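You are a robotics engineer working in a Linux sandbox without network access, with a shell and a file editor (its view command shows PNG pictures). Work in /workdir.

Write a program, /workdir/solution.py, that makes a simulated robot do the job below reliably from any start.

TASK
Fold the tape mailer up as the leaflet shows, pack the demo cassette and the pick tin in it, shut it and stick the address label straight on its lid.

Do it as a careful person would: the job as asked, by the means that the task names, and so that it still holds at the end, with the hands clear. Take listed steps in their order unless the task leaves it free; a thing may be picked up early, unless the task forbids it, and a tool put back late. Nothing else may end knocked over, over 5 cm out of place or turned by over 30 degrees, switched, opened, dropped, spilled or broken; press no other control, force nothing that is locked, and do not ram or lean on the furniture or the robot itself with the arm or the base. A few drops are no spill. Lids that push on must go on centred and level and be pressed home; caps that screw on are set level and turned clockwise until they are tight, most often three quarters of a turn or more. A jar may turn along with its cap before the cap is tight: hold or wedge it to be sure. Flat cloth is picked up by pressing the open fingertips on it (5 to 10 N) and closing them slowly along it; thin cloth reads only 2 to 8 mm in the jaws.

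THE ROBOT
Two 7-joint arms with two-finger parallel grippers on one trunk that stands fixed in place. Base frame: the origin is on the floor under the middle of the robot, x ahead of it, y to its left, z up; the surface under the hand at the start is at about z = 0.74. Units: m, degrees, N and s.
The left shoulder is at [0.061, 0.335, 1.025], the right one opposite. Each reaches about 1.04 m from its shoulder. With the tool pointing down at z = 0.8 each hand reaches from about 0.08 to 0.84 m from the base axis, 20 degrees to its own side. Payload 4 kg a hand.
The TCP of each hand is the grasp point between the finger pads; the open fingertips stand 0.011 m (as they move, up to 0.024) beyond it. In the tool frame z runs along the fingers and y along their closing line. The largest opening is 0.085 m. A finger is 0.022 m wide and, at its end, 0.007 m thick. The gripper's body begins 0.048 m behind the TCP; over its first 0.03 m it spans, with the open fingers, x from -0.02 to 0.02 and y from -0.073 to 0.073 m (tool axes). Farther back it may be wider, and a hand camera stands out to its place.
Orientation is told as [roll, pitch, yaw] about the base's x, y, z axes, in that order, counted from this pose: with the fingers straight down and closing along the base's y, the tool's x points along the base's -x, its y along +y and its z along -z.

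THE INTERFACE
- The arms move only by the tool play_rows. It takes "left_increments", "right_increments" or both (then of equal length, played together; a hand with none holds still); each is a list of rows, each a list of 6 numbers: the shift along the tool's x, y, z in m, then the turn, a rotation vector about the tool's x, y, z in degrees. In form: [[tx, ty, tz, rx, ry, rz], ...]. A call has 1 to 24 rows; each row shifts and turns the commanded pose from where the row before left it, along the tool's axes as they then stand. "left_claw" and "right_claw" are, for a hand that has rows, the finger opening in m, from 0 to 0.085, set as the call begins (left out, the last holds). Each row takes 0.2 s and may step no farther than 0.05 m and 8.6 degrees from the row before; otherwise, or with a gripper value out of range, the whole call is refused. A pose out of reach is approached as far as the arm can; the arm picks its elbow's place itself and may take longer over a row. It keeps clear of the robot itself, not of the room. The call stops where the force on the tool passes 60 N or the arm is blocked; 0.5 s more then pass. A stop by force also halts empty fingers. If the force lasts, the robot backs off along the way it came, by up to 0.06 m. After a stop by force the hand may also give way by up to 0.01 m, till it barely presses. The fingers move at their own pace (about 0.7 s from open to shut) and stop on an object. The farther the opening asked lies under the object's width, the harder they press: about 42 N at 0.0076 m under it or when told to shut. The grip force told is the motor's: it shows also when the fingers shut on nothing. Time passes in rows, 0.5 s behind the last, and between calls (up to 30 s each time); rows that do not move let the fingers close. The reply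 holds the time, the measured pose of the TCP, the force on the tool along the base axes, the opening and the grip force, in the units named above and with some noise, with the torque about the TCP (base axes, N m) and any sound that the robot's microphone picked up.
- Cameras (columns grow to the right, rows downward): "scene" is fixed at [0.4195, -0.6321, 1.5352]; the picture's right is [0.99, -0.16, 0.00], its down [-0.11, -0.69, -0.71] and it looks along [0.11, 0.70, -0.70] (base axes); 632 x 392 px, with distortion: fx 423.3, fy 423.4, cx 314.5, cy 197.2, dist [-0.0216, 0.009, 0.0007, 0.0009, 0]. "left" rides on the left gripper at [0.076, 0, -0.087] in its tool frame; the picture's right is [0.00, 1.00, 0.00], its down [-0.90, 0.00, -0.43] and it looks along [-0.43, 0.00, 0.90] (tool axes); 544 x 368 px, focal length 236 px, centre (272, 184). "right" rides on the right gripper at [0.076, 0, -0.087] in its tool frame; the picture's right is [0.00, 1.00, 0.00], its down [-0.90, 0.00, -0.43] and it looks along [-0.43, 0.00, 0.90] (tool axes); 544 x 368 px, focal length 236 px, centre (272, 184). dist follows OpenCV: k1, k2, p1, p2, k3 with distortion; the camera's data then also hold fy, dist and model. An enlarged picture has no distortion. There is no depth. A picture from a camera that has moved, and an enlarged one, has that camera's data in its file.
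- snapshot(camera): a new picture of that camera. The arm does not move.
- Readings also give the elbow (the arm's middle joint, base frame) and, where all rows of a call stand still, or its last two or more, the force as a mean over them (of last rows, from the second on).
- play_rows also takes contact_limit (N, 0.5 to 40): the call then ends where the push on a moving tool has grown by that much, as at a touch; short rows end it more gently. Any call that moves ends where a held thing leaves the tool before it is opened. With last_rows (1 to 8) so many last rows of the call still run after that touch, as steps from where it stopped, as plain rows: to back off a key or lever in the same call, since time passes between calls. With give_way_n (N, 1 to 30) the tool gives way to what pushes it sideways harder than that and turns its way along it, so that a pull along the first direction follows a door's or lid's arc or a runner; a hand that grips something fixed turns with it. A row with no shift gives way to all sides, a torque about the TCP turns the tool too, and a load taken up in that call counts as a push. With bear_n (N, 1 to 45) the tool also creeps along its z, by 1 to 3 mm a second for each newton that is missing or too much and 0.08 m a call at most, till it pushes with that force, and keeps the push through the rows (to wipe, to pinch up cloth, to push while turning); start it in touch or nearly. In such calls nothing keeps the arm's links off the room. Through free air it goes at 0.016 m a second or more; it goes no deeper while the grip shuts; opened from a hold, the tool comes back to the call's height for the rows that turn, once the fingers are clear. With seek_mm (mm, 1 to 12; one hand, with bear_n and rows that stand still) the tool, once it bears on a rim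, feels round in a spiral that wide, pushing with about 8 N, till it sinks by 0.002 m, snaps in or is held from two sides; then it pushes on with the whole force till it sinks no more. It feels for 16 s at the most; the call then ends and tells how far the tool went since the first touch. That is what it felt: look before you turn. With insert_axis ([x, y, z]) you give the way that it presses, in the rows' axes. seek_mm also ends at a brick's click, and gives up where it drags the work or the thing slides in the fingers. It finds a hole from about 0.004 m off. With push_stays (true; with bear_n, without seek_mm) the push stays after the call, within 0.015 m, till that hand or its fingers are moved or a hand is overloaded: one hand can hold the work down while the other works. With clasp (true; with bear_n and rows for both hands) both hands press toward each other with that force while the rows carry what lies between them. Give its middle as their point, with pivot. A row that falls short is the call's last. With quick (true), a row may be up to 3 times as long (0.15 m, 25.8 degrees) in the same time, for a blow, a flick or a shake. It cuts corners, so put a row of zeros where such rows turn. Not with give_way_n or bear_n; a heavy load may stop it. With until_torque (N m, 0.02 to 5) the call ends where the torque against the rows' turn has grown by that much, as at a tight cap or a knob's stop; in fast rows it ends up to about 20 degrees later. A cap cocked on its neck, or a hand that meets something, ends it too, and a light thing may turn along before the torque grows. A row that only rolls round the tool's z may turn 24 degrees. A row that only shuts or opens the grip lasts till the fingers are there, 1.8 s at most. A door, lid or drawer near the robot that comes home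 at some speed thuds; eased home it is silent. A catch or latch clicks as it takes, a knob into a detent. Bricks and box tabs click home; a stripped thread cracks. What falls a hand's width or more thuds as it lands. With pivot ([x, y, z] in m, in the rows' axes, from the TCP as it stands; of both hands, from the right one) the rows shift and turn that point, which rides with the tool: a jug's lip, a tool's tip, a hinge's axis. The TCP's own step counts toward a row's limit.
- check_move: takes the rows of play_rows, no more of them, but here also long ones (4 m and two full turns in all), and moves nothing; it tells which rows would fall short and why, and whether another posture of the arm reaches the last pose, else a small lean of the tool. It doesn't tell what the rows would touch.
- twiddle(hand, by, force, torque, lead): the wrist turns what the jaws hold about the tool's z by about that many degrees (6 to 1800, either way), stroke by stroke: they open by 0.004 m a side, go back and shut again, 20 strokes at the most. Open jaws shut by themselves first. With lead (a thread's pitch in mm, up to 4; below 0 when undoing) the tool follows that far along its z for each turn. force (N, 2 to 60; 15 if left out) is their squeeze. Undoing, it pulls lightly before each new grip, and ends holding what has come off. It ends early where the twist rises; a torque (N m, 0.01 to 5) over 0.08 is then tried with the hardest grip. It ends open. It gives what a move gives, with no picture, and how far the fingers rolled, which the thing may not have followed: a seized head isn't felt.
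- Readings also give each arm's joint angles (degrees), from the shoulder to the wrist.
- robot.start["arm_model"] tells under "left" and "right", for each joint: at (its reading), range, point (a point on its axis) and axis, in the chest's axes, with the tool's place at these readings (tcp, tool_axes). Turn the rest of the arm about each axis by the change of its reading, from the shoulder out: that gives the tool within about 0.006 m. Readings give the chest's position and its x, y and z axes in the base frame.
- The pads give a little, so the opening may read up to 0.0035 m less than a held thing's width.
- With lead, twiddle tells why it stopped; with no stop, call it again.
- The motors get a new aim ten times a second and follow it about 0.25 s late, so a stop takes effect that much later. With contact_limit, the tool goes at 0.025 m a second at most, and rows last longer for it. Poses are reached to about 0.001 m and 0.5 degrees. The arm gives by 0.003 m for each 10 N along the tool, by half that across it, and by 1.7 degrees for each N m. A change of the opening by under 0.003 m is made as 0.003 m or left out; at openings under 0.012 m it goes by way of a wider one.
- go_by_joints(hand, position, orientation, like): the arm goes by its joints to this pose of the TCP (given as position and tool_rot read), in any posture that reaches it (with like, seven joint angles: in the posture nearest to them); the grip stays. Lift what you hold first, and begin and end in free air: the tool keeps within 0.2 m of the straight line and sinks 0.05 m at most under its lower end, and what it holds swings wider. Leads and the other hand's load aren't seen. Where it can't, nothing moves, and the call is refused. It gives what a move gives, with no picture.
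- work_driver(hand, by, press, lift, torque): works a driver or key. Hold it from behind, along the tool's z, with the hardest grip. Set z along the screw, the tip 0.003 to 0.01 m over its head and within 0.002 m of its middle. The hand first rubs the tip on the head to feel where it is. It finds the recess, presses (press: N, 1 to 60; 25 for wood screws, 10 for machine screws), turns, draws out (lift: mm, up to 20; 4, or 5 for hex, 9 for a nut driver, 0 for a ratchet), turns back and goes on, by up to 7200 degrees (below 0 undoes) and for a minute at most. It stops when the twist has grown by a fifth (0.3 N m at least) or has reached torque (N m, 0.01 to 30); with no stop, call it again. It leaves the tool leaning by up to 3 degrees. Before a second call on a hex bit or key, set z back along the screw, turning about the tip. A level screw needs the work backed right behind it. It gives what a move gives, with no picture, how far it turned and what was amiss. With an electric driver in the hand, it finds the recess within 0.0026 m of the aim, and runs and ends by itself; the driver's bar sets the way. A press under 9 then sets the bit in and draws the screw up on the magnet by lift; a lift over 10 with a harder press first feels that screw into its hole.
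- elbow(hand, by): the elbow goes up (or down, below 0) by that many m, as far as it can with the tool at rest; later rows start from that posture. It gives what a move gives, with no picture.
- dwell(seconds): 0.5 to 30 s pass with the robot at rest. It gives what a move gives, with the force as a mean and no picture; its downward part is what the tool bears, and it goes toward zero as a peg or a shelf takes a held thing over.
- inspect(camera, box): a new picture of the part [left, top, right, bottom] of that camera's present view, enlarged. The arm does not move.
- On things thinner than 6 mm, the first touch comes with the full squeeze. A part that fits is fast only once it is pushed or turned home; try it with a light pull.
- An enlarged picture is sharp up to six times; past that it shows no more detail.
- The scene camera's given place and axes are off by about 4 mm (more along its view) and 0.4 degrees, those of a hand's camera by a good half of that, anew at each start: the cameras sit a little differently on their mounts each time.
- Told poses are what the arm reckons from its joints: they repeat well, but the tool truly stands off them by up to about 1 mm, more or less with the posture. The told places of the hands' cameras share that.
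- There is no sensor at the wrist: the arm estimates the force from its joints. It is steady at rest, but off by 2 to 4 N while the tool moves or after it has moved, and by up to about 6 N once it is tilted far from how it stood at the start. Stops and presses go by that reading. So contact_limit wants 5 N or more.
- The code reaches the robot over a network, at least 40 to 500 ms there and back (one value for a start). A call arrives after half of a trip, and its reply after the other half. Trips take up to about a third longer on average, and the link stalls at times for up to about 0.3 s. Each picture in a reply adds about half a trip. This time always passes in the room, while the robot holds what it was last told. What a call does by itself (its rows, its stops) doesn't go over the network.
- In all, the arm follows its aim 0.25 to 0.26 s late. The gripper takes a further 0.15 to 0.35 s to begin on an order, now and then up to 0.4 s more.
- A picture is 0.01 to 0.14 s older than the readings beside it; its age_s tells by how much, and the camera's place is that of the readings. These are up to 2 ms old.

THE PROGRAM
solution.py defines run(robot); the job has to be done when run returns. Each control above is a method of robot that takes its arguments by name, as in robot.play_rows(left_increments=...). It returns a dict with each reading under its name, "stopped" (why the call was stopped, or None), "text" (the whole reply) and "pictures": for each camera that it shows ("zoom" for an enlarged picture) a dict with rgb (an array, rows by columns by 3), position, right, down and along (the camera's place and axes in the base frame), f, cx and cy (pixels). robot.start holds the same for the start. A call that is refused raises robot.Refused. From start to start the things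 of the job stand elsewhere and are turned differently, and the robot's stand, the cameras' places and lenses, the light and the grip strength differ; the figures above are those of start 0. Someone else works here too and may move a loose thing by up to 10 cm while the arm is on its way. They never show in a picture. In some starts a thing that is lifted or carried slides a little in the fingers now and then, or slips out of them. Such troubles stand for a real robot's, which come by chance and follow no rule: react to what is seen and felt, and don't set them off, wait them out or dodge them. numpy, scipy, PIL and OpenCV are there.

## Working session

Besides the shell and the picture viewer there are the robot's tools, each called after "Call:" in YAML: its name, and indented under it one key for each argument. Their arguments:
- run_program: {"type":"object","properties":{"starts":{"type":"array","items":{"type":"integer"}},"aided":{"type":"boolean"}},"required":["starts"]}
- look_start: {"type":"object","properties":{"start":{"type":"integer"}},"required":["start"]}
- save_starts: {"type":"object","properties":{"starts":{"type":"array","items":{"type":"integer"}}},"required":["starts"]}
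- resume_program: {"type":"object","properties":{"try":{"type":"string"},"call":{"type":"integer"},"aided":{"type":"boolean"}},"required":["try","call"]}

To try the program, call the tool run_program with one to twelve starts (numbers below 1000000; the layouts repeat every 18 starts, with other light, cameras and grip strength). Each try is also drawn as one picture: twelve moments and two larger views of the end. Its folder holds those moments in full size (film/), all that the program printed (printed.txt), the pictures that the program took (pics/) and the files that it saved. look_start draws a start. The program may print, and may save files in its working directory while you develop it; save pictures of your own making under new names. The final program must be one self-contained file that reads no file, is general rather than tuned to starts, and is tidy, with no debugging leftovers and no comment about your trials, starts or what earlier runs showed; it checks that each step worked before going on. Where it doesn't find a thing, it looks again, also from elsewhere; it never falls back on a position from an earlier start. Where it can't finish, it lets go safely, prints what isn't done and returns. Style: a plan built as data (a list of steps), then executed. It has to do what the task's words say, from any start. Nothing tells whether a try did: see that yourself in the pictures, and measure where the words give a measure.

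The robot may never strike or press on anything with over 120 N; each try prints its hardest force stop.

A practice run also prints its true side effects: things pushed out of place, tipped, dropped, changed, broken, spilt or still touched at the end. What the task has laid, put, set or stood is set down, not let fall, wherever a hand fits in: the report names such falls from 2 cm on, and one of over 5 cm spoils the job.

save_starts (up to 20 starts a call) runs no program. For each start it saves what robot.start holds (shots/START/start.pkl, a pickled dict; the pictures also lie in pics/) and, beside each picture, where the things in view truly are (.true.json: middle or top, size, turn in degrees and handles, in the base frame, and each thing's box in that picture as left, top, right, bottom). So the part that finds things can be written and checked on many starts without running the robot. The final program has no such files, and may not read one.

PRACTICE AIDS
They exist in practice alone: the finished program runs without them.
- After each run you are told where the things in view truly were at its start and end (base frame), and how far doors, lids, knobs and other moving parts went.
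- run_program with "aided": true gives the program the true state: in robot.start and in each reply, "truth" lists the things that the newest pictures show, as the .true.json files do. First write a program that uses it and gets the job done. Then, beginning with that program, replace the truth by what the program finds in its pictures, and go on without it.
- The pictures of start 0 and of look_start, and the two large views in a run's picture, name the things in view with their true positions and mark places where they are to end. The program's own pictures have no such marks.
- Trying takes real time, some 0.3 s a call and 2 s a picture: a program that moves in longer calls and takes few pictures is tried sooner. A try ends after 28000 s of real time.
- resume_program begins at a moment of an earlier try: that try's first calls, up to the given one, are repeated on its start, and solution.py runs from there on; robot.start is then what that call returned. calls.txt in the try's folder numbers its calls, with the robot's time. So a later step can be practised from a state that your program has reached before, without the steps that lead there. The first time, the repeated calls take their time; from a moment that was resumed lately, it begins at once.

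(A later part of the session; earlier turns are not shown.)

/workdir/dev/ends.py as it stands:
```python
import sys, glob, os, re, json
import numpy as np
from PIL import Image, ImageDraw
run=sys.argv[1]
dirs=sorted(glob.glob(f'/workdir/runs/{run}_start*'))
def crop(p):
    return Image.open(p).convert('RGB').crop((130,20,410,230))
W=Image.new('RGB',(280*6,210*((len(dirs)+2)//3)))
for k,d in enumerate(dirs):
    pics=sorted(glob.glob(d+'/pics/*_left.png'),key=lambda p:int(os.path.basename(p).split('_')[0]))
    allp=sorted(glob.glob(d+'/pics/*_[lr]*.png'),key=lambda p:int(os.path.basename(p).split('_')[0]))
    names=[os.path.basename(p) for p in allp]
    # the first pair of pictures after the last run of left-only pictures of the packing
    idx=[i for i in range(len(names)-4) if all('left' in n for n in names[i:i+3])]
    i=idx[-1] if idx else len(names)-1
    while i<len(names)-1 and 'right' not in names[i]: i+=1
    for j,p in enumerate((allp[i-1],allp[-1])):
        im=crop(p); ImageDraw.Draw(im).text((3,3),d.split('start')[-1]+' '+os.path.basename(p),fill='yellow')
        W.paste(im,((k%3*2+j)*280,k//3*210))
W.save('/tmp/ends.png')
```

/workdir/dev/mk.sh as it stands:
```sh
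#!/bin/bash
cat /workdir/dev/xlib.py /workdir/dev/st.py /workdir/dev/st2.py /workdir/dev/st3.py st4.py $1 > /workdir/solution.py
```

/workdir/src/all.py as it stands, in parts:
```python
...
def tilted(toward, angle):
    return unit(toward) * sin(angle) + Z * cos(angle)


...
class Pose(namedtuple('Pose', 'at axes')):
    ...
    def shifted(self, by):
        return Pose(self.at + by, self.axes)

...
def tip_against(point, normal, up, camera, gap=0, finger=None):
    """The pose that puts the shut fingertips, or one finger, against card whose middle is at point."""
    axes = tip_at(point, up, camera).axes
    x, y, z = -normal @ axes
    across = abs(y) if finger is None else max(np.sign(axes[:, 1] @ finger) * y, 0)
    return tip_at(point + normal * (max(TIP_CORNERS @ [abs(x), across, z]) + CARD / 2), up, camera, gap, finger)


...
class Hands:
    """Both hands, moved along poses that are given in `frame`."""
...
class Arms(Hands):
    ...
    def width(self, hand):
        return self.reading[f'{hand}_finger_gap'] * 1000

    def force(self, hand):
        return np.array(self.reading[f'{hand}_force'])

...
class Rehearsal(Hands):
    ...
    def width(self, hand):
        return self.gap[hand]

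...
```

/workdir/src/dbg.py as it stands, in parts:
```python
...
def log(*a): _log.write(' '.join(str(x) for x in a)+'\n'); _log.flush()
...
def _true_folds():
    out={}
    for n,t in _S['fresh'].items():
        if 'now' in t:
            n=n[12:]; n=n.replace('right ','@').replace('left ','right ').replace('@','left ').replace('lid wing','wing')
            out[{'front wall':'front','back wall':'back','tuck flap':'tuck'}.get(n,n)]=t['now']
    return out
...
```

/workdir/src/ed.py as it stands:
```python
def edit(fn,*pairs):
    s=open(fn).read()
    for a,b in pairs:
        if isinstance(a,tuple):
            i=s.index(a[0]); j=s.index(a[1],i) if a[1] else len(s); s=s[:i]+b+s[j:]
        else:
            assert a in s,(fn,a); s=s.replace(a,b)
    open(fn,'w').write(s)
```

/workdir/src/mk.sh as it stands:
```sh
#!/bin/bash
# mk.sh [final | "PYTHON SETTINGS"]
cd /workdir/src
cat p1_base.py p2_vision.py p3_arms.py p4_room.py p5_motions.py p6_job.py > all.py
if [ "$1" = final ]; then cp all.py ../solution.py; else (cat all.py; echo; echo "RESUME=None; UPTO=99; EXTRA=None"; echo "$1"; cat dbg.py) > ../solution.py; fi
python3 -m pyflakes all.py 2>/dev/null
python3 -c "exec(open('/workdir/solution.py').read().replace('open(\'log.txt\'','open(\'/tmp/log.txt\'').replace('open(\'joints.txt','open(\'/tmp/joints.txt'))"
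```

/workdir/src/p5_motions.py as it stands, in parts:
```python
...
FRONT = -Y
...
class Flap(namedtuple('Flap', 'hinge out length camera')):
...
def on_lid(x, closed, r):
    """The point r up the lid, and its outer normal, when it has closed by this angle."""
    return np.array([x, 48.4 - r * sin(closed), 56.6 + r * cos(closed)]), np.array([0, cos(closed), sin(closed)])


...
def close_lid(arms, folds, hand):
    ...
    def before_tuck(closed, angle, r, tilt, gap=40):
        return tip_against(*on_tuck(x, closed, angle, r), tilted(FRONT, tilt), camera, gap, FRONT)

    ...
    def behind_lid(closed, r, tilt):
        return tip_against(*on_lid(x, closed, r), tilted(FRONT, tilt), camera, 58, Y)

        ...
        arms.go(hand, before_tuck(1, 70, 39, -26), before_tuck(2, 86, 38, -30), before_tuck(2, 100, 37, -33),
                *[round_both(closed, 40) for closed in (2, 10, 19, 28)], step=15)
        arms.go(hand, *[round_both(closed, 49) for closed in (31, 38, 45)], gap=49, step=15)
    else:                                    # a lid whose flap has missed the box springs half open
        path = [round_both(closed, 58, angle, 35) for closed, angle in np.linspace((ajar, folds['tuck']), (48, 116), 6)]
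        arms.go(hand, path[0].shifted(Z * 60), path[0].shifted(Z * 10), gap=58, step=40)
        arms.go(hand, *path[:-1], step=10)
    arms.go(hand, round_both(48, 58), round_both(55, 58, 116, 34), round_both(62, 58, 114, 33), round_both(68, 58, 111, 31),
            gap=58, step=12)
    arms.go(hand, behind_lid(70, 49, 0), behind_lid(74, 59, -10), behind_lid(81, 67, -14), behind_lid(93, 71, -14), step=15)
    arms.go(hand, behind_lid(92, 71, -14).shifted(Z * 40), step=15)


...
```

```bash
cd /workdir/src; cat > /tmp/e.py <<'EOF'
from ed import edit
edit('p5_motions.py',
('''            gap=58, step=12)
    arms.go(hand, behind_lid(70, 49, 0), behind_lid(74, 59, -10), behind_lid(81, 67, -14), behind_lid(93, 71, -14), step=15)
''','''            gap=58, step=12)
    arms.go(hand, before_tuck(68, 109, 30, 2, 58), step=12)        # the lid lags: push it on before the flap is let go
    arms.go(hand, behind_lid(76, 49, 0), behind_lid(79, 59, -10), behind_lid(84, 67, -14), behind_lid(93, 71, -14), step=15)
'''))
EOF
PYTHONPATH=. python3 /tmp/e.py
cat > /tmp/inst.py <<'EOF'
_go=Hands.go
def go(s,hand,*a,**k):
    if not(isinstance(s,Arms) and sys._getframe(1).f_code.co_name=='close_lid'): return _go(s,hand,*a,**k)
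    for part in ([[p] for p in a] if SPLIT(a,k) else [a]):
        _go(s,hand,*part,**k)
        _S['fresh']={}
        for cam in ('left',): s.robot.snapshot(camera=cam)
        m=_S['fresh'].get('tape mailer')
        log('   truth',_S['calls'],{h:round(v) for h,v in _true_folds().items() if h in('lid','tuck','front','back')},m and (m['centre'],m['yaw']),'w %.1f'%s.width('right'),'F',s.force('right'),s.force('left'))
Hands.go=go
EOF
./mk.sh "RESUME=('110_start231',14); UPTO=14; SPLIT=lambda a,k: len(a)==4 and 'gap' not in k
$(cat /tmp/inst.py)"
```

```text
(no output)
```

Call:
resume_program:
  try: "110_start231"
  call: 393
  aided: true

```text
start 231: the program ran to its end; ended at 615 s after 44 calls; force stops 0; side effects: none; picture: runs/112_start231/film.png
truly, at the start (base frame, m): tape mailer middle [0.524, 0.007, 0.741], turned -16.0 degrees; demo cassette middle [0.5, 0.369, 0.786], turned 5.0 degrees; tape mailer inside top [0.525, 0.011, 0.743], turned -16.0 degrees; pick tin middle [0.505, 0.299, 0.76], turned 5.0 degrees; address label middle [0.479, -0.347, 0.816], turned -90.0 degrees; order board middle [0.502, 0.339, 0.751], turned 5.0 degrees; tape mailer tuck flap middle [0.586, 0.221, 0.741], turned to -0.0 degrees (shut 90.0, open 0.0); tape mailer left lid wing middle [0.478, 0.179, 0.741], turned to 0.0 degrees (shut 90.0, open 0.0); tape mailer lid middle [0.566, 0.153, 0.741], turned to -0.0 degrees (shut 90.0, open 0.0); label feeder middle [0.534, -0.347, 0.777], turned -90.0 degrees; tape mailer left back ear middle [0.448, 0.108, 0.741], turned to 0.0 degrees (shut 90.0, open 0.0); tape mailer back wall middle [0.545, 0.081, 0.741], turned to -0.0 degrees (shut 90.0, open 0.0); tape mailer right lid wing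 middle [0.654, 0.127, 0.741], turned to 0.0 degrees (shut 90.0, open 0.0); tape mailer front wall middle [0.503, -0.066, 0.741], turned to 0.0 degrees (shut 90.0, open 0.0); tape mailer right front ear middle [0.6, -0.093, 0.741], turned to -0.0 degrees (shut 90.0, open 0.0); tape mailer left front ear middle [0.406, -0.037, 0.741], turned to -0.0 degrees (shut 90.0, open 0.0)
truly, at the end (base frame, m): address label middle [0.479, -0.347, 0.816], turned -90.0 degrees; tape mailer right wall top middle [0.508, 0.068, 0.796], turned to 90.8 degrees (shut 90.0, open 0.0); tape mailer left wall top middle [0.532, -0.091, 0.796], turned to 90.6 degrees (shut 90.0, open 0.0); tape mailer right lid wing middle [0.508, 0.06, 0.775], turned to 88.8 degrees (shut 90.0, open 0.0); tape mailer right outer wall middle [0.507, 0.071, 0.769], turned to 89.5 degrees (shut 90.0, open 0.0); tape mailer left lid wing middle [0.529, -0.084, 0.775], turned to 88.8 degrees (shut 90.0, open 0.0); tape mailer left outer wall middle [0.532, -0.094, 0.769], turned to 89.5 degrees (shut 90.0, open 0.0); tape mailer right inner wall middle [0.509, 0.064, 0.77], turned to 88.4 degrees (shut 90.0, open 0.0); tape mailer left inner wall middle [0.531, -0.087, 0.77], turned to 88.7 degrees (shut 90.0, open 0.0); tape mailer lid middle [0.519, -0.012, 0.794], turned to 91.5 degrees (shut 90.0, open 0.0); tape mailer back wall middle [0.472, -0.019, 0.769], turned to 91.1 degrees (shut 90.0, open 0.0); label feeder middle [0.534, -0.347, 0.777], turned -90.0 degrees; tape mailer tuck flap middle [0.566, -0.005, 0.768], turned to 88.0 degrees (shut 90.0, open 0.0); tape mailer front wall middle [0.569, -0.005, 0.769], turned to 89.3 degrees (shut 90.0, open 0.0); order board middle [0.502, 0.339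, 0.751], turned 5.0 degrees
truly, parts that move: tape mailer tuck flap turns from 90 (shut) to 0 (open) degrees: -0 at the start, -0 to 114.5 on the way, 88 at the end; tape mailer left lid wing turns from 90 (shut) to 0 (open) degrees: 0 at the start, 0 to 88.9 on the way, 88.8 at the end; tape mailer lid turns from 90 (shut) to 0 (open) degrees: -0 at the start, -1 to 91.5 on the way, 91.5 at the end; tape mailer left back ear turns from 90 (shut) to 0 (open) degrees: 0 at the start, 0 to 0 on the way, 0 at the end; tape mailer back wall turns from 90 (shut) to 0 (open) degrees: -0 at the start, -0 to 91.4 on the way, 91.1 at the end; tape mailer right lid wing turns from 90 (shut) to 0 (open) degrees: 0 at the start, 0 to 88.9 on the way, 88.8 at the end; tape mailer front wall turns from 90 (shut) to 0 (open) degrees: 0 at the start, 0 to 89.6 on the way, 89.3 at the end; tape mailer right front ear turns from 90 (shut) to 0 (open) degrees: -0 at the start, -0 to 89.4 on the way, 89.4 at the end
Gave up (practice stop). Not done: stick the label on
```

```bash
cd /workdir/runs/112_start231; cut -c1-260 log.txt
```

```text
STEP 14 shut the lid call 393 t=573/1
  play c393 cost 0.03
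  glance#35 c397 q0.86 (519 -12 98) err [0.8 1.1] 0.1 LfrontE=83/89 Lwing=90/84
   truth 399 {'tuck': 63, 'lid': -1, 'back': 89, 'front': 90} ([0.52, -0.013, 0.741], 98.0) w 40.0 F [-0.2 -0.9  1.4] [ 1.7 -1.8 19.1]
   truth 401 {'tuck': 114, 'lid': 22, 'back': 91, 'front': 90} ([0.52, -0.013, 0.741], 98.0) w 40.8 F [ 0.2 -0.1  5.3] [ 1.4 -1.7 19.1]
   truth 403 {'tuck': 114, 'lid': 36, 'front': 90, 'back': 91} ([0.52, -0.013, 0.741], 98.0) w 50.4 F [-1.   0.1  6.9] [ 1.3 -1.5 19.5]
   truth 405 {'tuck': 113, 'lid': 55, 'front': 90, 'back': 91} ([0.52, -0.013, 0.741], 98.0) w 60.0 F [-1.4  1.1  6.6] [ 0.8 -1.4 19.6]
   truth 407 {'lid': 62, 'tuck': 107, 'front': 90, 'back': 91} ([0.52, -0.013, 0.741], 98.0) w 60.8 F [0.8 2.2 9.6] [ 1.7 -1.6 19.7]
   TEXT 408 stopped in row 2 (right hand): the held thing left the tool; the commanded pose is now the measured one
   truth 411 {'lid': 71, 'tuck': 103, 'front': 89, 'back': 91} ([0.52, -0.013, 0.741], 98.0) w 58.9 F [-3.1  2.   2.7] [ 3.5 -1.8 20.1]
   truth 413 {'tuck': 100, 'lid': 77, 'front': 89, 'back': 91} ([0.52, -0.013, 0.742], 99.0) w 58.4 F [-0.7  0.   0.7] [ 3.5 -1.7 20.2]
   truth 415 {'tuck': 97, 'lid': 81, 'front': 89, 'back': 91} ([0.52, -0.013, 0.741], 99.0) w 58.4 F [-1.  -0.3  1.4] [ 3.5 -1.6 20.4]
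   truth 417 {'lid': 91, 'tuck': 89, 'front': 89, 'back': 91} ([0.52, -0.013, 0.741], 99.0) w 57.9 F [-1.6 -0.8  1.8] [ 3.4 -2.  20. ]
   truth 419 {'lid': 91, 'tuck': 89, 'front': 89, 'back': 91} ([0.52, -0.013, 0.742], 99.0) w 57.9 F [-0.1  0.1  0.6] [ 3.2 -1.4 20.4]
   hold r F [-0.1 -0.2 25.7] aim off [ -2.3   5.8 -14. ]
  look#36 c437 q0.99 (519 -12 99) err [0.5 0.6] 0.5 front=89/89 back=92/91 lid=90/92 tuck=88/88 LfrontE=83/89 Linner=91/88
PRINT Gave up (practice stop). Not done: stick the label on
END call 437 real 105
```

```bash
cd /workdir/src; sed -i 's/before_tuck(68, 109, 30, 2, 58)/before_tuck(68, 112, 30, -1, 58)/' p5_motions.py
cat > /tmp/inst2.py <<'EOF'
_go2=Hands.go; _N=[0]
def go2(s,hand,*a,**k):
    if not(isinstance(s,Arms) and sys._getframe(1).f_code.co_name=='close_lid'): return _go(s,hand,*a,**k)
    _N[0]+=1
    if _N[0]==4:
        b=lambda c,r,t: tip_against(*on_lid(15,c,r),tilted(FRONT,t),-X,85,Y)
        return _go(s,hand,b(40,75,-10),b(40,75,-10),b(40,75,-10),b(55,75,-20),b(70,75,-20),b(86,75,-20),b(86,75,-20).shifted(Z*70),gap=85,step=15)
    if _N[0] in(5,6,7): return
    def close_lid(): _go2(s,hand,*a,**k)
    close_lid()
Hands.go=go2
EOF
./mk.sh "RESUME=('110_start231',14); UPTO=14; SPLIT=lambda a,k: len(a) in(4,5)
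$(cat /tmp/inst.py /tmp/inst2.py)"
```

```text
(no output)
```

Call:
resume_program:
  try: "110_start231"
  call: 393
  aided: true

```text
start 231: the program ran to its end; ended at 656 s after 85 calls; force stops 0; side effects: none; picture: runs/113_start231/film.png
truly, at the start (base frame, m): tape mailer middle [0.524, 0.007, 0.741], turned -16.0 degrees; demo cassette middle [0.5, 0.369, 0.786], turned 5.0 degrees; tape mailer inside top [0.525, 0.011, 0.743], turned -16.0 degrees; pick tin middle [0.505, 0.299, 0.76], turned 5.0 degrees; address label middle [0.479, -0.347, 0.816], turned -90.0 degrees; order board middle [0.502, 0.339, 0.751], turned 5.0 degrees; tape mailer tuck flap middle [0.586, 0.221, 0.741], turned to -0.0 degrees (shut 90.0, open 0.0); tape mailer left lid wing middle [0.478, 0.179, 0.741], turned to 0.0 degrees (shut 90.0, open 0.0); tape mailer lid middle [0.566, 0.153, 0.741], turned to -0.0 degrees (shut 90.0, open 0.0); label feeder middle [0.534, -0.347, 0.777], turned -90.0 degrees; tape mailer left back ear middle [0.448, 0.108, 0.741], turned to 0.0 degrees (shut 90.0, open 0.0); tape mailer back wall middle [0.545, 0.081, 0.741], turned to -0.0 degrees (shut 90.0, open 0.0); tape mailer right lid wing middle [0.654, 0.127, 0.741], turned to 0.0 degrees (shut 90.0, open 0.0); tape mailer front wall middle [0.503, -0.066, 0.741], turned to 0.0 degrees (shut 90.0, open 0.0); tape mailer right front ear middle [0.6, -0.093, 0.741], turned to -0.0 degrees (shut 90.0, open 0.0); tape mailer left front ear middle [0.406, -0.037, 0.741], turned to -0.0 degrees (shut 90.0, open 0.0)
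truly, at the end (base frame, m): address label middle [0.479, -0.347, 0.816], turned -90.0 degrees; tape mailer left wall top middle [0.522, -0.094, 0.796], turned to 90.5 degrees (shut 90.0, open 0.0); tape mailer right wall top middle [0.507, 0.066, 0.796], turned to 90.8 degrees (shut 90.0, open 0.0); tape mailer left lid wing middle [0.52, -0.086, 0.775], turned to 88.8 degrees (shut 90.0, open 0.0); tape mailer right lid wing middle [0.507, 0.058, 0.775], turned to 88.9 degrees (shut 90.0, open 0.0); tape mailer left outer wall middle [0.522, -0.097, 0.769], turned to 89.5 degrees (shut 90.0, open 0.0); tape mailer right outer wall middle [0.507, 0.069, 0.769], turned to 89.5 degrees (shut 90.0, open 0.0); tape mailer left inner wall middle [0.522, -0.09, 0.77], turned to 88.7 degrees (shut 90.0, open 0.0); tape mailer right inner wall middle [0.507, 0.062, 0.77], turned to 88.4 degrees (shut 90.0, open 0.0); tape mailer lid middle [0.514, -0.014, 0.794], turned to 91.5 degrees (shut 90.0, open 0.0); tape mailer back wall middle [0.466, -0.019, 0.769], turned to 91.1 degrees (shut 90.0, open 0.0); label feeder middle [0.534, -0.347, 0.777], turned -90.0 degrees; tape mailer tuck flap middle [0.561, -0.01, 0.768], turned to 88.0 degrees (shut 90.0, open 0.0); tape mailer front wall middle [0.564, -0.01, 0.769], turned to 89.3 degrees (shut 90.0, open 0.0); order board middle [0.502, 0.339, 0.751], turned 5.0 degrees
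truly, parts that move: tape mailer tuck flap turns from 90 (shut) to 0 (open) degrees: -0 at the start, -0 to 115 on the way, 88 at the end; tape mailer left lid wing turns from 90 (shut) to 0 (open) degrees: 0 at the start, 0 to 88.9 on the way, 88.8 at the end; tape mailer lid turns from 90 (shut) to 0 (open) degrees: -0 at the start, -1 to 91.5 on the way, 91.5 at the end; tape mailer left back ear turns from 90 (shut) to 0 (open) degrees: 0 at the start, 0 to 0 on the way, 0 at the end; tape mailer back wall turns from 90 (shut) to 0 (open) degrees: -0 at the start, -0 to 91.4 on the way, 91.1 at the end; tape mailer right lid wing turns from 90 (shut) to 0 (open) degrees: 0 at the start, 0 to 88.9 on the way, 88.9 at the end; tape mailer front wall turns from 90 (shut) to 0 (open) degrees: 0 at the start, 0 to 91.4 on the way, 89.3 at the end; tape mailer right front ear turns from 90 (shut) to 0 (open) degrees: -0 at the start, -0 to 90.1 on the way, 89.4 at the end
Gave up (practice stop). Not done: stick the label on
```

```bash
cd /workdir/runs/113_start231; cut -c1-260 log.txt
```

```text
STEP 14 shut the lid call 393 t=573/1
  play c393 cost 0.03
  glance#35 c397 q0.87 (519 -12 98) err [0.8 1.1] 0.1 LfrontE=83/89 Lwing=90/84
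   truth 399 {'tuck': 63, 'lid': -1, 'back': 89, 'front': 90} ([0.52, -0.013, 0.741], 98.0) w 40.0 F [ 0.2 -1.9  1.8] [ 1.4 -1.  19.3]
   truth 401 {'tuck': 114, 'lid': 22, 'back': 91, 'front': 90} ([0.52, -0.013, 0.741], 98.0) w 41.3 F [-0.6 -0.1  5. ] [ 1.2 -1.  19.2]
   truth 403 {'tuck': 115, 'lid': 36, 'front': 90, 'back': 91} ([0.52, -0.013, 0.741], 98.0) w 50.4 F [ 1.1 -0.1  7.3] [ 1.2 -1.2 19.2]
   hold r F [-0.8 -1.5 24.1] aim off [ -2.9   6.2 -19.7]
  look#36 c422 q0.99 (515 -15 96) err [ 0.  -0.1] -0.3 front=88/91 back=91/90 lid=51/52 tuck=55/53 LfrontE=83/89 Rtop=90/87
  play c422 cost 0.02
  glance#37 c426 q0.80 (515 -14 96) err [0.8 0.3] -0.4 Rtop=90/87
   truth 428 {'tuck': 53, 'lid': 52, 'front': 91, 'back': 90} ([0.515, -0.015, 0.741], 96.0) w 58.4 F [ 0.1 -0.5  0.7] [ 3.1 -1.6 18.5]
   truth 430 {'tuck': 55, 'lid': 52, 'front': 91, 'back': 90} ([0.515, -0.015, 0.741], 96.0) w 58.4 F [ 0.4 -0.7  0.8] [ 3.1 -1.7 18.5]
   truth 432 {'tuck': 64, 'lid': 52, 'front': 91, 'back': 90} ([0.515, -0.015, 0.741], 96.0) w 58.4 F [-0.2 -0.3  1.2] [ 2.9 -1.7 18.5]
   truth 434 {'tuck': 73, 'lid': 52, 'front': 91, 'back': 90} ([0.515, -0.015, 0.741], 96.0) w 58.9 F [0.9 0.1 1.9] [ 3.  -1.7 18.5]
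   truth 436 {'tuck': 86, 'lid': 52, 'front': 91, 'back': 90} ([0.515, -0.015, 0.741], 96.0) w 58.9 F [ 2.8 -0.7  1.3] [ 3.1 -1.7 18.6]
   truth 438 {'tuck': 97, 'lid': 51, 'front': 91, 'back': 89} ([0.515, -0.015, 0.741], 96.0) w 58.9 F [ 4.2 -0.3 -0.1] [ 3.2 -1.7 18.5]
   truth 440 {'lid': 50, 'tuck': 109, 'front': 91, 'back': 89} ([0.515, -0.015, 0.742], 96.0) w 58.9 F [ 4.  -3.3  1.3] [ 2.9 -1.7 18.6]
   truth 442 {'lid': 56, 'tuck': 109, 'front': 91, 'back': 89} ([0.515, -0.015, 0.741], 96.0) w 59.2 F [ 3.1 -1.3  2.1] [ 3.  -1.6 18.8]
   truth 444 {'lid': 62, 'tuck': 108, 'front': 91, 'back': 89} ([0.515, -0.015, 0.741], 96.0) w 58.9 F [ 2.1 -0.6  1.6] [ 3.1 -2.  18.4]
   truth 446 {'lid': 67, 'tuck': 106, 'front': 91, 'back': 89} ([0.515, -0.015, 0.741], 96.0) w 58.9 F [2.3 0.7 2.8] [ 2.7 -2.  18.6]
   truth 448 {'lid': 72, 'tuck': 103, 'front': 90, 'back': 89} ([0.515, -0.015, 0.741], 96.0) w 61.1 F [ 1.3 -0.1  8.1] [ 3.1 -1.9 18.4]
   TEXT 449 stopped in row 2 (right hand): the held thing left the tool; the commanded pose is now the measured one
   truth 452 {'tuck': 102, 'lid': 73, 'front': 90, 'back': 91} ([0.515, -0.015, 0.741], 96.0) w 58.9 F [-2.2  1.1  3.7] [ 1.9 -0.3 18.9]
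   truth 454 {'tuck': 100, 'lid': 78, 'front': 90, 'back': 91} ([0.515, -0.015, 0.741], 96.0) w 58.4 F [-0.1 -2.2  2.6] [ 1.8 -0.2 18.9]
   truth 456 {'tuck': 96, 'lid': 83, 'front': 90, 'back': 91} ([0.515, -0.015, 0.741], 96.0) w 58.4 F [ 0.3  0.  -1. ] [ 1.8  0.1 18.9]
   truth 458 {'front': 89, 'lid': 92, 'tuck': 88, 'back': 91} ([0.515, -0.015, 0.741], 96.0) w 58.9 F [-2.5 -0.9  3.1] [ 1.8  0.  18.9]
   truth 460 {'lid': 92, 'front': 89, 'tuck': 88, 'back': 91} ([0.515, -0.015, 0.741], 96.0) w 58.4 F [ 0.9  0.8 -0.5] [ 1.6 -0.1 18.9]
   hold r F [-0.3  0.2 26.2] aim off [ -2.6   5.8 -14.7]
  look#38 c478 q0.99 (514 -14 95) err [-0.1  1. ] 0.5 front=89/89 back=92/91 lid=90/92 tuck=88/88 Linner=91/88
PRINT Gave up (practice stop). Not done: stick the label on
END call 478 real 212
```

```bash
cd /workdir/runs; for r in 226 228 234; do echo == $r; grep -B3 -A2 -E ' untwist' 110_start$r/joints.txt | cut -c1-150; done; cd /workdir; python3 dev/ends.py 110; cp /tmp/ends.png /tmp/ends110.png; cd src; ./mk.sh "UPTO=99"; cp all.py ../dev/all_114.py; ../dev/S 110 229
```

```text
== 226
490 play_rows press_label 34 47 11 78 -19 54 -16 321 162 1309 561 20 826 -26 47 -43 140 -144 46 129 331 -468 1316 484 -69 931
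491 play_rows travel 2 28 3 92 -34 64 17 260 329 1395 532 186 961 -33 57 -83 89 -142 -64 135 348 -531 1257 538 -137 961
492 play_rows rise 2 28 3 92 -34 64 17 261 329 1395 533 186 961 -32 51 -88 78 -148 -76 136 327 -512 1295 538 -137 1061
493 play_rows untwist 2 28 3 92 -34 64 17 261 329 1395 532 186 961 -48 36 -79 93 -115 -50 132 212 -516 1370 664 -334 1089
494 go_by_joints take_posture 2 28 3 92 -34 64 17 261 329 1395 532 186 961 0 15 1 94 -2 31 2 170 -335 1431 665 -335 1088
495 play_rows travel 2 28 3 92 -34 64 17 260 329 1395 532 186 961 -2 31 -13 90 -25 59 6 272 -345 1388 537 -137 960
== 228
61 play_rows slide 28 62 52 52 105 -86 -66 392 163 1221 715 60 911 -7 12 -3 102 0 67 4 143 -345 1437 431 -357 1003
62 play_rows travel 29 55 62 61 109 -101 -152 370 168 1259 641 138 962 -6 35 -10 82 -25 61 1 297 -360 1372 596 -181 960
63 play_rows rise 25 51 62 47 110 -110 -163 362 200 1287 641 139 1061 -6 35 -10 82 -25 61 1 296 -360 1372 596 -182 960
64 play_rows untwist 52 37 90 96 112 -57 -128 228 133 1356 664 336 1089 -6 35 -10 82 -25 61 1 296 -360 1372 596 -182 960
65 go_by_joints take_posture 0 15 2 95 -2 30 2 169 335 1431 665 335 1088 -6 35 -10 82 -25 61 1 296 -360 1372 596 -182 960
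66 play_rows travel -1 46 -13 60 -19 75 5 363 343 1317 640 136 962 -6 35 -10 82 -25 61 1 296 -360 1372 596 -182 960
--
190 play_rows click_side 9 77 -64 30 -146 -104 118 465 277 1124 574 29 859 -6 71 -21 40 -18 103 25 455 -377 1162 580 -163 862
191 play_rows travel -30 42 -81 109 -134 -42 89 297 479 1339 470 72 962 -10 47 -17 60 -13 85 23 359 -389 1315 602 -223 960
192 play_rows rise -34 39 -92 97 -143 -57 95 268 484 1357 470 72 1061 -10 47 -17 60 -13 85 23 359 -389 1315 602 -223 960
193 play_rows untwist -49 40 -86 93 -110 -56 130 228 538 1350 665 334 1090 -10 47 -17 60 -13 85 23 359 -389 1315 602 -223 960
194 go_by_joints take_posture 0 15 1 95 -2 30 2 169 335 1431 664 334 1089 -10 47 -17 60 -13 85 23 359 -389 1315 602 -223 960
195 play_rows travel 12 18 -10 110 -29 36 -23 186 310 1426 471 72 961 -10 47 -17 60 -13 85 23 359 -389 1315 602 -223 960
== 234
82 play_rows slide 29 56 48 63 110 -74 -73 370 168 1259 726 93 913 24 11 25 102 -5 68 3 140 -302 1437 429 -312 1007
83 play_rows travel 33 48 59 75 113 -87 -160 329 165 1303 632 146 963 6 51 14 49 -38 87 15 387 -301 1288 676 -174 961
84 play_rows rise 32 43 62 63 116 -97 -170 313 184 1328 631 146 1061 6 51 14 49 -38 87 15 387 -301 1288 676 -174 962
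85 play_rows untwist 51 30 80 96 121 -48 -133 205 167 1385 664 335 1090 6 51 14 49 -38 87 15 387 -301 1288 676 -174 962
86 go_by_joints take_posture 0 15 1 95 -2 30 2 169 335 1431 665 335 1088 6 51 14 49 -38 87 15 387 -301 1288 676 -174 962
87 play_rows travel -1 39 -10 73 -24 63 -4 324 341 1352 631 146 963 6 51 14 49 -38 87 15 387 -301 1288 676 -174 962
== 110_start229
0@0 find-tin 0.48 [521. 339.8 770.1] 37 find-cassette 0.63 [559.9 282.5 822.] 37 find-label 0.77 [559.6 -225.1 816.7] 74
1@15 COST3.5 <front=38>
2@37 COST0.9
3@55 >[712, 60, 90] <back=34 lid=-1 tuck=24>
4@94 <lid=1 tuck=26>
5@109 >[484, -36, 82] COST0.6 <back=72 LfrontE=84 LbackE=88>
6@138 >[484, 24, 98] <back=72> COST1.2 left-tool click <Louter=90>
7@194 >[496, 96, 74] | ELBOW {'hand': 'left', 'by': 0.15} [378.9 129. 1213.] [389. 164.9 1229.1] [-0.1 -0.3 0.2] None !215 left hand out of reach, approached as far as the arm can: row 1 <RfrontE=81 RbackE=83>
8@235 | ELBOW {'hand': 'left', 'by': 0.15} [390.9 174. 1233.1] [399.2 198.9 1237.9] [0. 0.1 0.] None !243 left hand out of reach, approached as far as the arm can: row 1 | PRINT roll the right side over its ears: the right jaws read 0.0 mm <Router=-0> left-tool click <Router=91>
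9@315 >[496, 24, 90] find-cassette 0.82 [560.2 282.9 822.1] 37
10@346 find-tin 0.69 [521.7 341.5 770.2] 37
11@363 <Lwing=89>
12@386 <Rwing=88>
13@409 >[496, -36, 98] <tuck=62>
14@445 <lid=88 tuck=88>
15@473 find-label 0.88 [559.1 -225.3 817.4] 74 | PRINT The mailer is folded, packed, shut and labelled. | END call 501 real 1791
```

View /tmp/ends110.png

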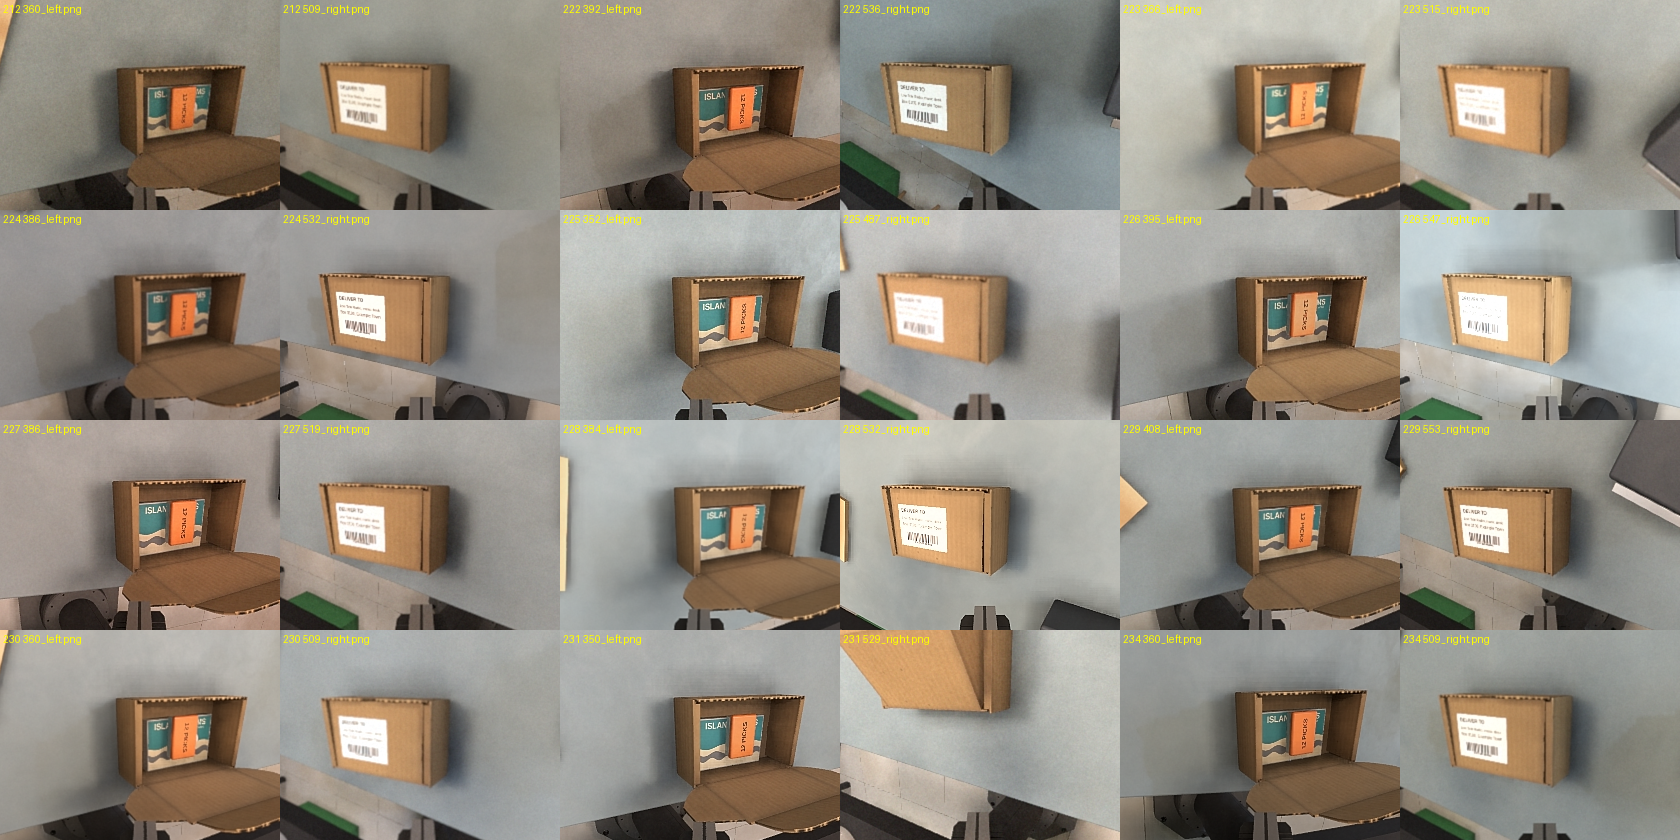

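Call:
run_program:
  starts: [232,233,235,236,237,238,239,240,248,249,246,252]

```text
start 232: the program ran to its end; ended at 686 s after 453 calls; force stops 0; side effects: none; picture: runs/114_start232/film.png
truly, at the start (base frame, m): tape mailer middle [0.484, 0.114, 0.741], turned -74.0 degrees; demo cassette middle [0.481, 0.403, 0.786], turned -78.0 degrees; tape mailer inside top [0.488, 0.115, 0.743], turned -74.0 degrees; pick tin middle [0.413, 0.388, 0.76], turned -78.0 degrees; address label middle [0.495, -0.24, 0.816], turned -123.0 degrees; order board middle [0.452, 0.397, 0.751], turned -78.0 degrees; tape mailer left inner wall middle [0.438, 0.28, 0.741], turned to -0.0 degrees (shut 90.0, open 0.0); tape mailer right front ear middle [0.439, -0.003, 0.741], turned to -0.0 degrees (shut 90.0, open 0.0); tape mailer left wall top middle [0.446, 0.251, 0.741], turned to -0.0 degrees (shut 90.0, open 0.0); tape mailer left back ear middle [0.53, 0.232, 0.741], turned to 0.0 degrees (shut 90.0, open 0.0); tape mailer left lid wing middle [0.606, 0.244, 0.741], turned to 0.0 degrees (shut 90.0, open 0.0); tape mailer left outer wall middle [0.455, 0.221, 0.741], turned to -0.0 degrees (shut 90.0, open 0.0); tape mailer front wall middle [0.411, 0.094, 0.741], turned to 0.0 degrees (shut 90.0, open 0.0); red synthesizer lead middle [0.696, 0.565, 0.75]; tape mailer right outer wall middle [0.514, 0.007, 0.741], turned to -0.0 degrees (shut 90.0, open 0.0); tape mailer right wall top middle [0.523, -0.022, 0.741], turned to -0.0 degrees (shut 90.0, open 0.0)
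truly, at the end (base frame, m): address label middle [0.502, 0.055, 0.796], turned -82.0 degrees; tape mailer right wall top middle [0.494, 0.115, 0.796], turned to 92.7 degrees (shut 90.0, open 0.0); tape mailer left wall top middle [0.518, -0.044, 0.796], turned to 92.9 degrees (shut 90.0, open 0.0); tape mailer right lid wing middle [0.494, 0.107, 0.774], turned to 88.9 degrees (shut 90.0, open 0.0); tape mailer left lid wing middle [0.515, -0.036, 0.774], turned to 88.9 degrees (shut 90.0, open 0.0); tape mailer right outer wall middle [0.494, 0.118, 0.769], turned to 89.5 degrees (shut 90.0, open 0.0); tape mailer left outer wall middle [0.518, -0.047, 0.769], turned to 89.5 degrees (shut 90.0, open 0.0); tape mailer right inner wall middle [0.495, 0.111, 0.769], turned to 86.5 degrees (shut 90.0, open 0.0); tape mailer left inner wall middle [0.517, -0.04, 0.769], turned to 86.4 degrees (shut 90.0, open 0.0); tape mailer lid middle [0.506, 0.035, 0.794], turned to 91.5 degrees (shut 90.0, open 0.0); label feeder middle [0.541, -0.27, 0.777], turned -123.0 degrees; tape mailer back wall middle [0.458, 0.028, 0.769], turned to 91.3 degrees (shut 90.0, open 0.0); tape mailer tuck flap middle [0.552, 0.042, 0.768], turned to 88.0 degrees (shut 90.0, open 0.0); tape mailer front wall middle [0.555, 0.043, 0.769], turned to 89.2 degrees (shut 90.0, open 0.0); order board middle [0.452, 0.397, 0.751], turned -78.0 degrees
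truly, parts that move: tape mailer left inner wall turns from 90 (shut) to 0 (open) degrees: -0 at the start, -0 to 138.6 on the way, 86.4 at the end; tape mailer right front ear turns from 90 (shut) to 0 (open) degrees: -0 at the start, -27.9 to 150.7 on the way, 89.4 at the end; tape mailer left wall top turns from 90 (shut) to 0 (open) degrees: -0 at the start, -0 to 94.2 on the way, 92.9 at the end; tape mailer left back ear turns from 90 (shut) to 0 (open) degrees: 0 at the start, -24.1 to 160.7 on the way, 89.4 at the end; tape mailer left lid wing turns from 90 (shut) to 0 (open) degrees: 0 at the start, 0 to 149.2 on the way, 88.9 at the end; tape mailer left outer wall turns from 90 (shut) to 0 (open) degrees: -0 at the start, -0.6 to 90.5 on the way, 89.5 at the end; tape mailer front wall turns from 90 (shut) to 0 (open) degrees: 0 at the start, 0 to 146.9 on the way, 89.2 at the end; tape mailer right outer wall turns from 90 (shut) to 0 (open) degrees: -0 at the start, -0.1 to 90.5 on the way, 89.5 at the end
The mailer is folded, packed, shut and labelled.

start 233: the program ran to its end; ended at 705 s after 469 calls; force stops 0; side effects: none; picture: runs/114_start233/film.png
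truly, at the start (base frame, m): tape mailer middle [0.556, 0.011, 0.741], turned 23.0 degrees; demo cassette middle [0.615, 0.411, 0.786], turned -90.0 degrees; tape mailer inside top [0.555, 0.014, 0.743], turned 23.0 degrees; pick tin middle [0.545, 0.41, 0.76], turned -90.0 degrees; address label middle [0.57, -0.276, 0.816], turned -115.0 degrees; order board middle [0.585, 0.41, 0.751], turned -90.0 degrees; tape mailer tuck flap middle [0.468, 0.215, 0.741], turned to -0.0 degrees (shut 90.0, open 0.0); tape mailer right lid wing middle [0.58, 0.186, 0.741], turned to 0.0 degrees (shut 90.0, open 0.0); tape mailer left front ear middle [0.493, -0.098, 0.741], turned to -0.0 degrees (shut 90.0, open 0.0); tape mailer left inner wall middle [0.398, -0.057, 0.741], turned to -0.0 degrees (shut 90.0, open 0.0); tape mailer left wall top middle [0.426, -0.045, 0.741], turned to -0.0 degrees (shut 90.0, open 0.0); tape mailer lid middle [0.496, 0.15, 0.741], turned to -0.0 degrees (shut 90.0, open 0.0); tape mailer left outer wall middle [0.454, -0.033, 0.741], turned to -0.0 degrees (shut 90.0, open 0.0); tape mailer front wall middle [0.586, -0.059, 0.741], turned to 0.0 degrees (shut 90.0, open 0.0); tape mailer left back ear middle [0.434, 0.04, 0.741], turned to 0.0 degrees (shut 90.0, open 0.0); tape mailer right back ear middle [0.619, 0.12, 0.741], turned to 0.0 degrees (shut 90.0, open 0.0)
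truly, at the end (base frame, m): address label middle [0.503, 0.051, 0.796], turned -83.0 degrees; tape mailer right wall top middle [0.496, 0.113, 0.796], turned to 92.7 degrees (shut 90.0, open 0.0); tape mailer left wall top middle [0.514, -0.047, 0.796], turned to 92.5 degrees (shut 90.0, open 0.0); tape mailer right lid wing middle [0.495, 0.105, 0.774], turned to 88.9 degrees (shut 90.0, open 0.0); tape mailer right outer wall middle [0.495, 0.116, 0.769], turned to 89.5 degrees (shut 90.0, open 0.0); tape mailer left lid wing middle [0.512, -0.039, 0.774], turned to 88.9 degrees (shut 90.0, open 0.0); tape mailer left outer wall middle [0.514, -0.05, 0.769], turned to 89.5 degrees (shut 90.0, open 0.0); tape mailer right inner wall middle [0.496, 0.109, 0.769], turned to 86.6 degrees (shut 90.0, open 0.0); tape mailer left inner wall middle [0.513, -0.043, 0.77], turned to 86.8 degrees (shut 90.0, open 0.0); tape mailer lid middle [0.504, 0.033, 0.794], turned to 91.5 degrees (shut 90.0, open 0.0); tape mailer back wall middle [0.457, 0.027, 0.769], turned to 91.3 degrees (shut 90.0, open 0.0); tape mailer tuck flap middle [0.551, 0.038, 0.768], turned to 88.0 degrees (shut 90.0, open 0.0); tape mailer front wall middle [0.554, 0.038, 0.769], turned to 89.2 degrees (shut 90.0, open 0.0); label feeder middle [0.619, -0.299, 0.777], turned -115.0 degrees; order board middle [0.585, 0.41, 0.751], turned -90.0 degrees
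truly, parts that move: tape mailer tuck flap turns from 90 (shut) to 0 (open) degrees: -0 at the start, -0 to 114.7 on the way, 88 at the end; tape mailer right lid wing turns from 90 (shut) to 0 (open) degrees: 0 at the start, 0 to 155.4 on the way, 88.9 at the end; tape mailer left front ear turns from 90 (shut) to 0 (open) degrees: -0 at the start, -21 to 158.6 on the way, 89.4 at the end; tape mailer left inner wall turns from 90 (shut) to 0 (open) degrees: -0 at the start, -0 to 138.2 on the way, 86.8 at the end; tape mailer left wall top turns from 90 (shut) to 0 (open) degrees: -0 at the start, -0 to 93.9 on the way, 92.5 at the end; tape mailer lid turns from 90 (shut) to 0 (open) degrees: -0 at the start, -3.1 to 91.5 on the way, 91.5 at the end; tape mailer left outer wall turns from 90 (shut) to 0 (open) degrees: -0 at the start, -0.8 to 90.5 on the way, 89.5 at the end; tape mailer front wall turns from 90 (shut) to 0 (open) degrees: 0 at the start, 0 to 143.8 on the way, 89.2 at the end
The mailer is folded, packed, shut and labelled.

start 235: the program ran to its end; ended at 811 s after 454 calls; force stops 0; side effects: none; picture: runs/114_start235/film.png
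truly, at the start (base frame, m): tape mailer middle [0.566, -0.045, 0.741], turned 131.0 degrees; demo cassette middle [0.509, 0.263, 0.786], turned 40.0 degrees; tape mailer inside top [0.563, -0.048, 0.743], turned 131.0 degrees; pick tin middle [0.554, 0.209, 0.76], turned 40.0 degrees; address label middle [0.529, -0.319, 0.816], turned -116.0 degrees; tape mailer left lid wing middle [0.513, -0.214, 0.741], turned to 0.0 degrees (shut 90.0, open 0.0); tape mailer left back ear middle [0.576, -0.171, 0.741], turned to 0.0 degrees (shut 90.0, open 0.0); tape mailer lid middle [0.452, -0.145, 0.741], turned to -0.0 degrees (shut 90.0, open 0.0); tape mailer back wall middle [0.509, -0.096, 0.741], turned to -0.0 degrees (shut 90.0, open 0.0); order board middle [0.528, 0.24, 0.751], turned 40.0 degrees; tape mailer tuck flap middle [0.399, -0.192, 0.741], turned to -0.0 degrees (shut 90.0, open 0.0); label feeder middle [0.579, -0.343, 0.777], turned -116.0 degrees; tape mailer left outer wall middle [0.639, -0.129, 0.741], turned to -0.0 degrees (shut 90.0, open 0.0); tape mailer left wall top middle [0.66, -0.152, 0.741], turned to -0.0 degrees (shut 90.0, open 0.0); tape mailer right lid wing middle [0.392, -0.076, 0.741], turned to 0.0 degrees (shut 90.0, open 0.0); tape mailer left inner wall middle [0.679, -0.175, 0.741], turned to -0.0 degrees (shut 90.0, open 0.0)
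truly, at the end (base frame, m): address label middle [0.48, -0.041, 0.796], turned -83.0 degrees; tape mailer right wall top middle [0.471, 0.02, 0.796], turned to 92.2 degrees (shut 90.0, open 0.0); tape mailer left wall top middle [0.495, -0.139, 0.796], turned to 90.8 degrees (shut 90.0, open 0.0); tape mailer right lid wing middle [0.471, 0.012, 0.774], turned to 88.9 degrees (shut 90.0, open 0.0); tape mailer right outer wall middle [0.471, 0.023, 0.769], turned to 89.5 degrees (shut 90.0, open 0.0); tape mailer left lid wing middle [0.493, -0.131, 0.774], turned to 88.9 degrees (shut 90.0, open 0.0); tape mailer left outer wall middle [0.495, -0.142, 0.769], turned to 89.5 degrees (shut 90.0, open 0.0); tape mailer right inner wall middle [0.472, 0.016, 0.77], turned to 87.1 degrees (shut 90.0, open 0.0); tape mailer left inner wall middle [0.494, -0.135, 0.77], turned to 88.4 degrees (shut 90.0, open 0.0); tape mailer lid middle [0.483, -0.06, 0.794], turned to 91.5 degrees (shut 90.0, open 0.0); label feeder middle [0.579, -0.343, 0.777], turned -116.0 degrees; tape mailer back wall middle [0.435, -0.067, 0.769], turned to 91.3 degrees (shut 90.0, open 0.0); tape mailer tuck flap middle [0.529, -0.053, 0.768], turned to 88.0 degrees (shut 90.0, open 0.0); tape mailer front wall middle [0.532, -0.052, 0.769], turned to 89.2 degrees (shut 90.0, open 0.0); order board middle [0.528, 0.24, 0.751], turned 40.0 degrees
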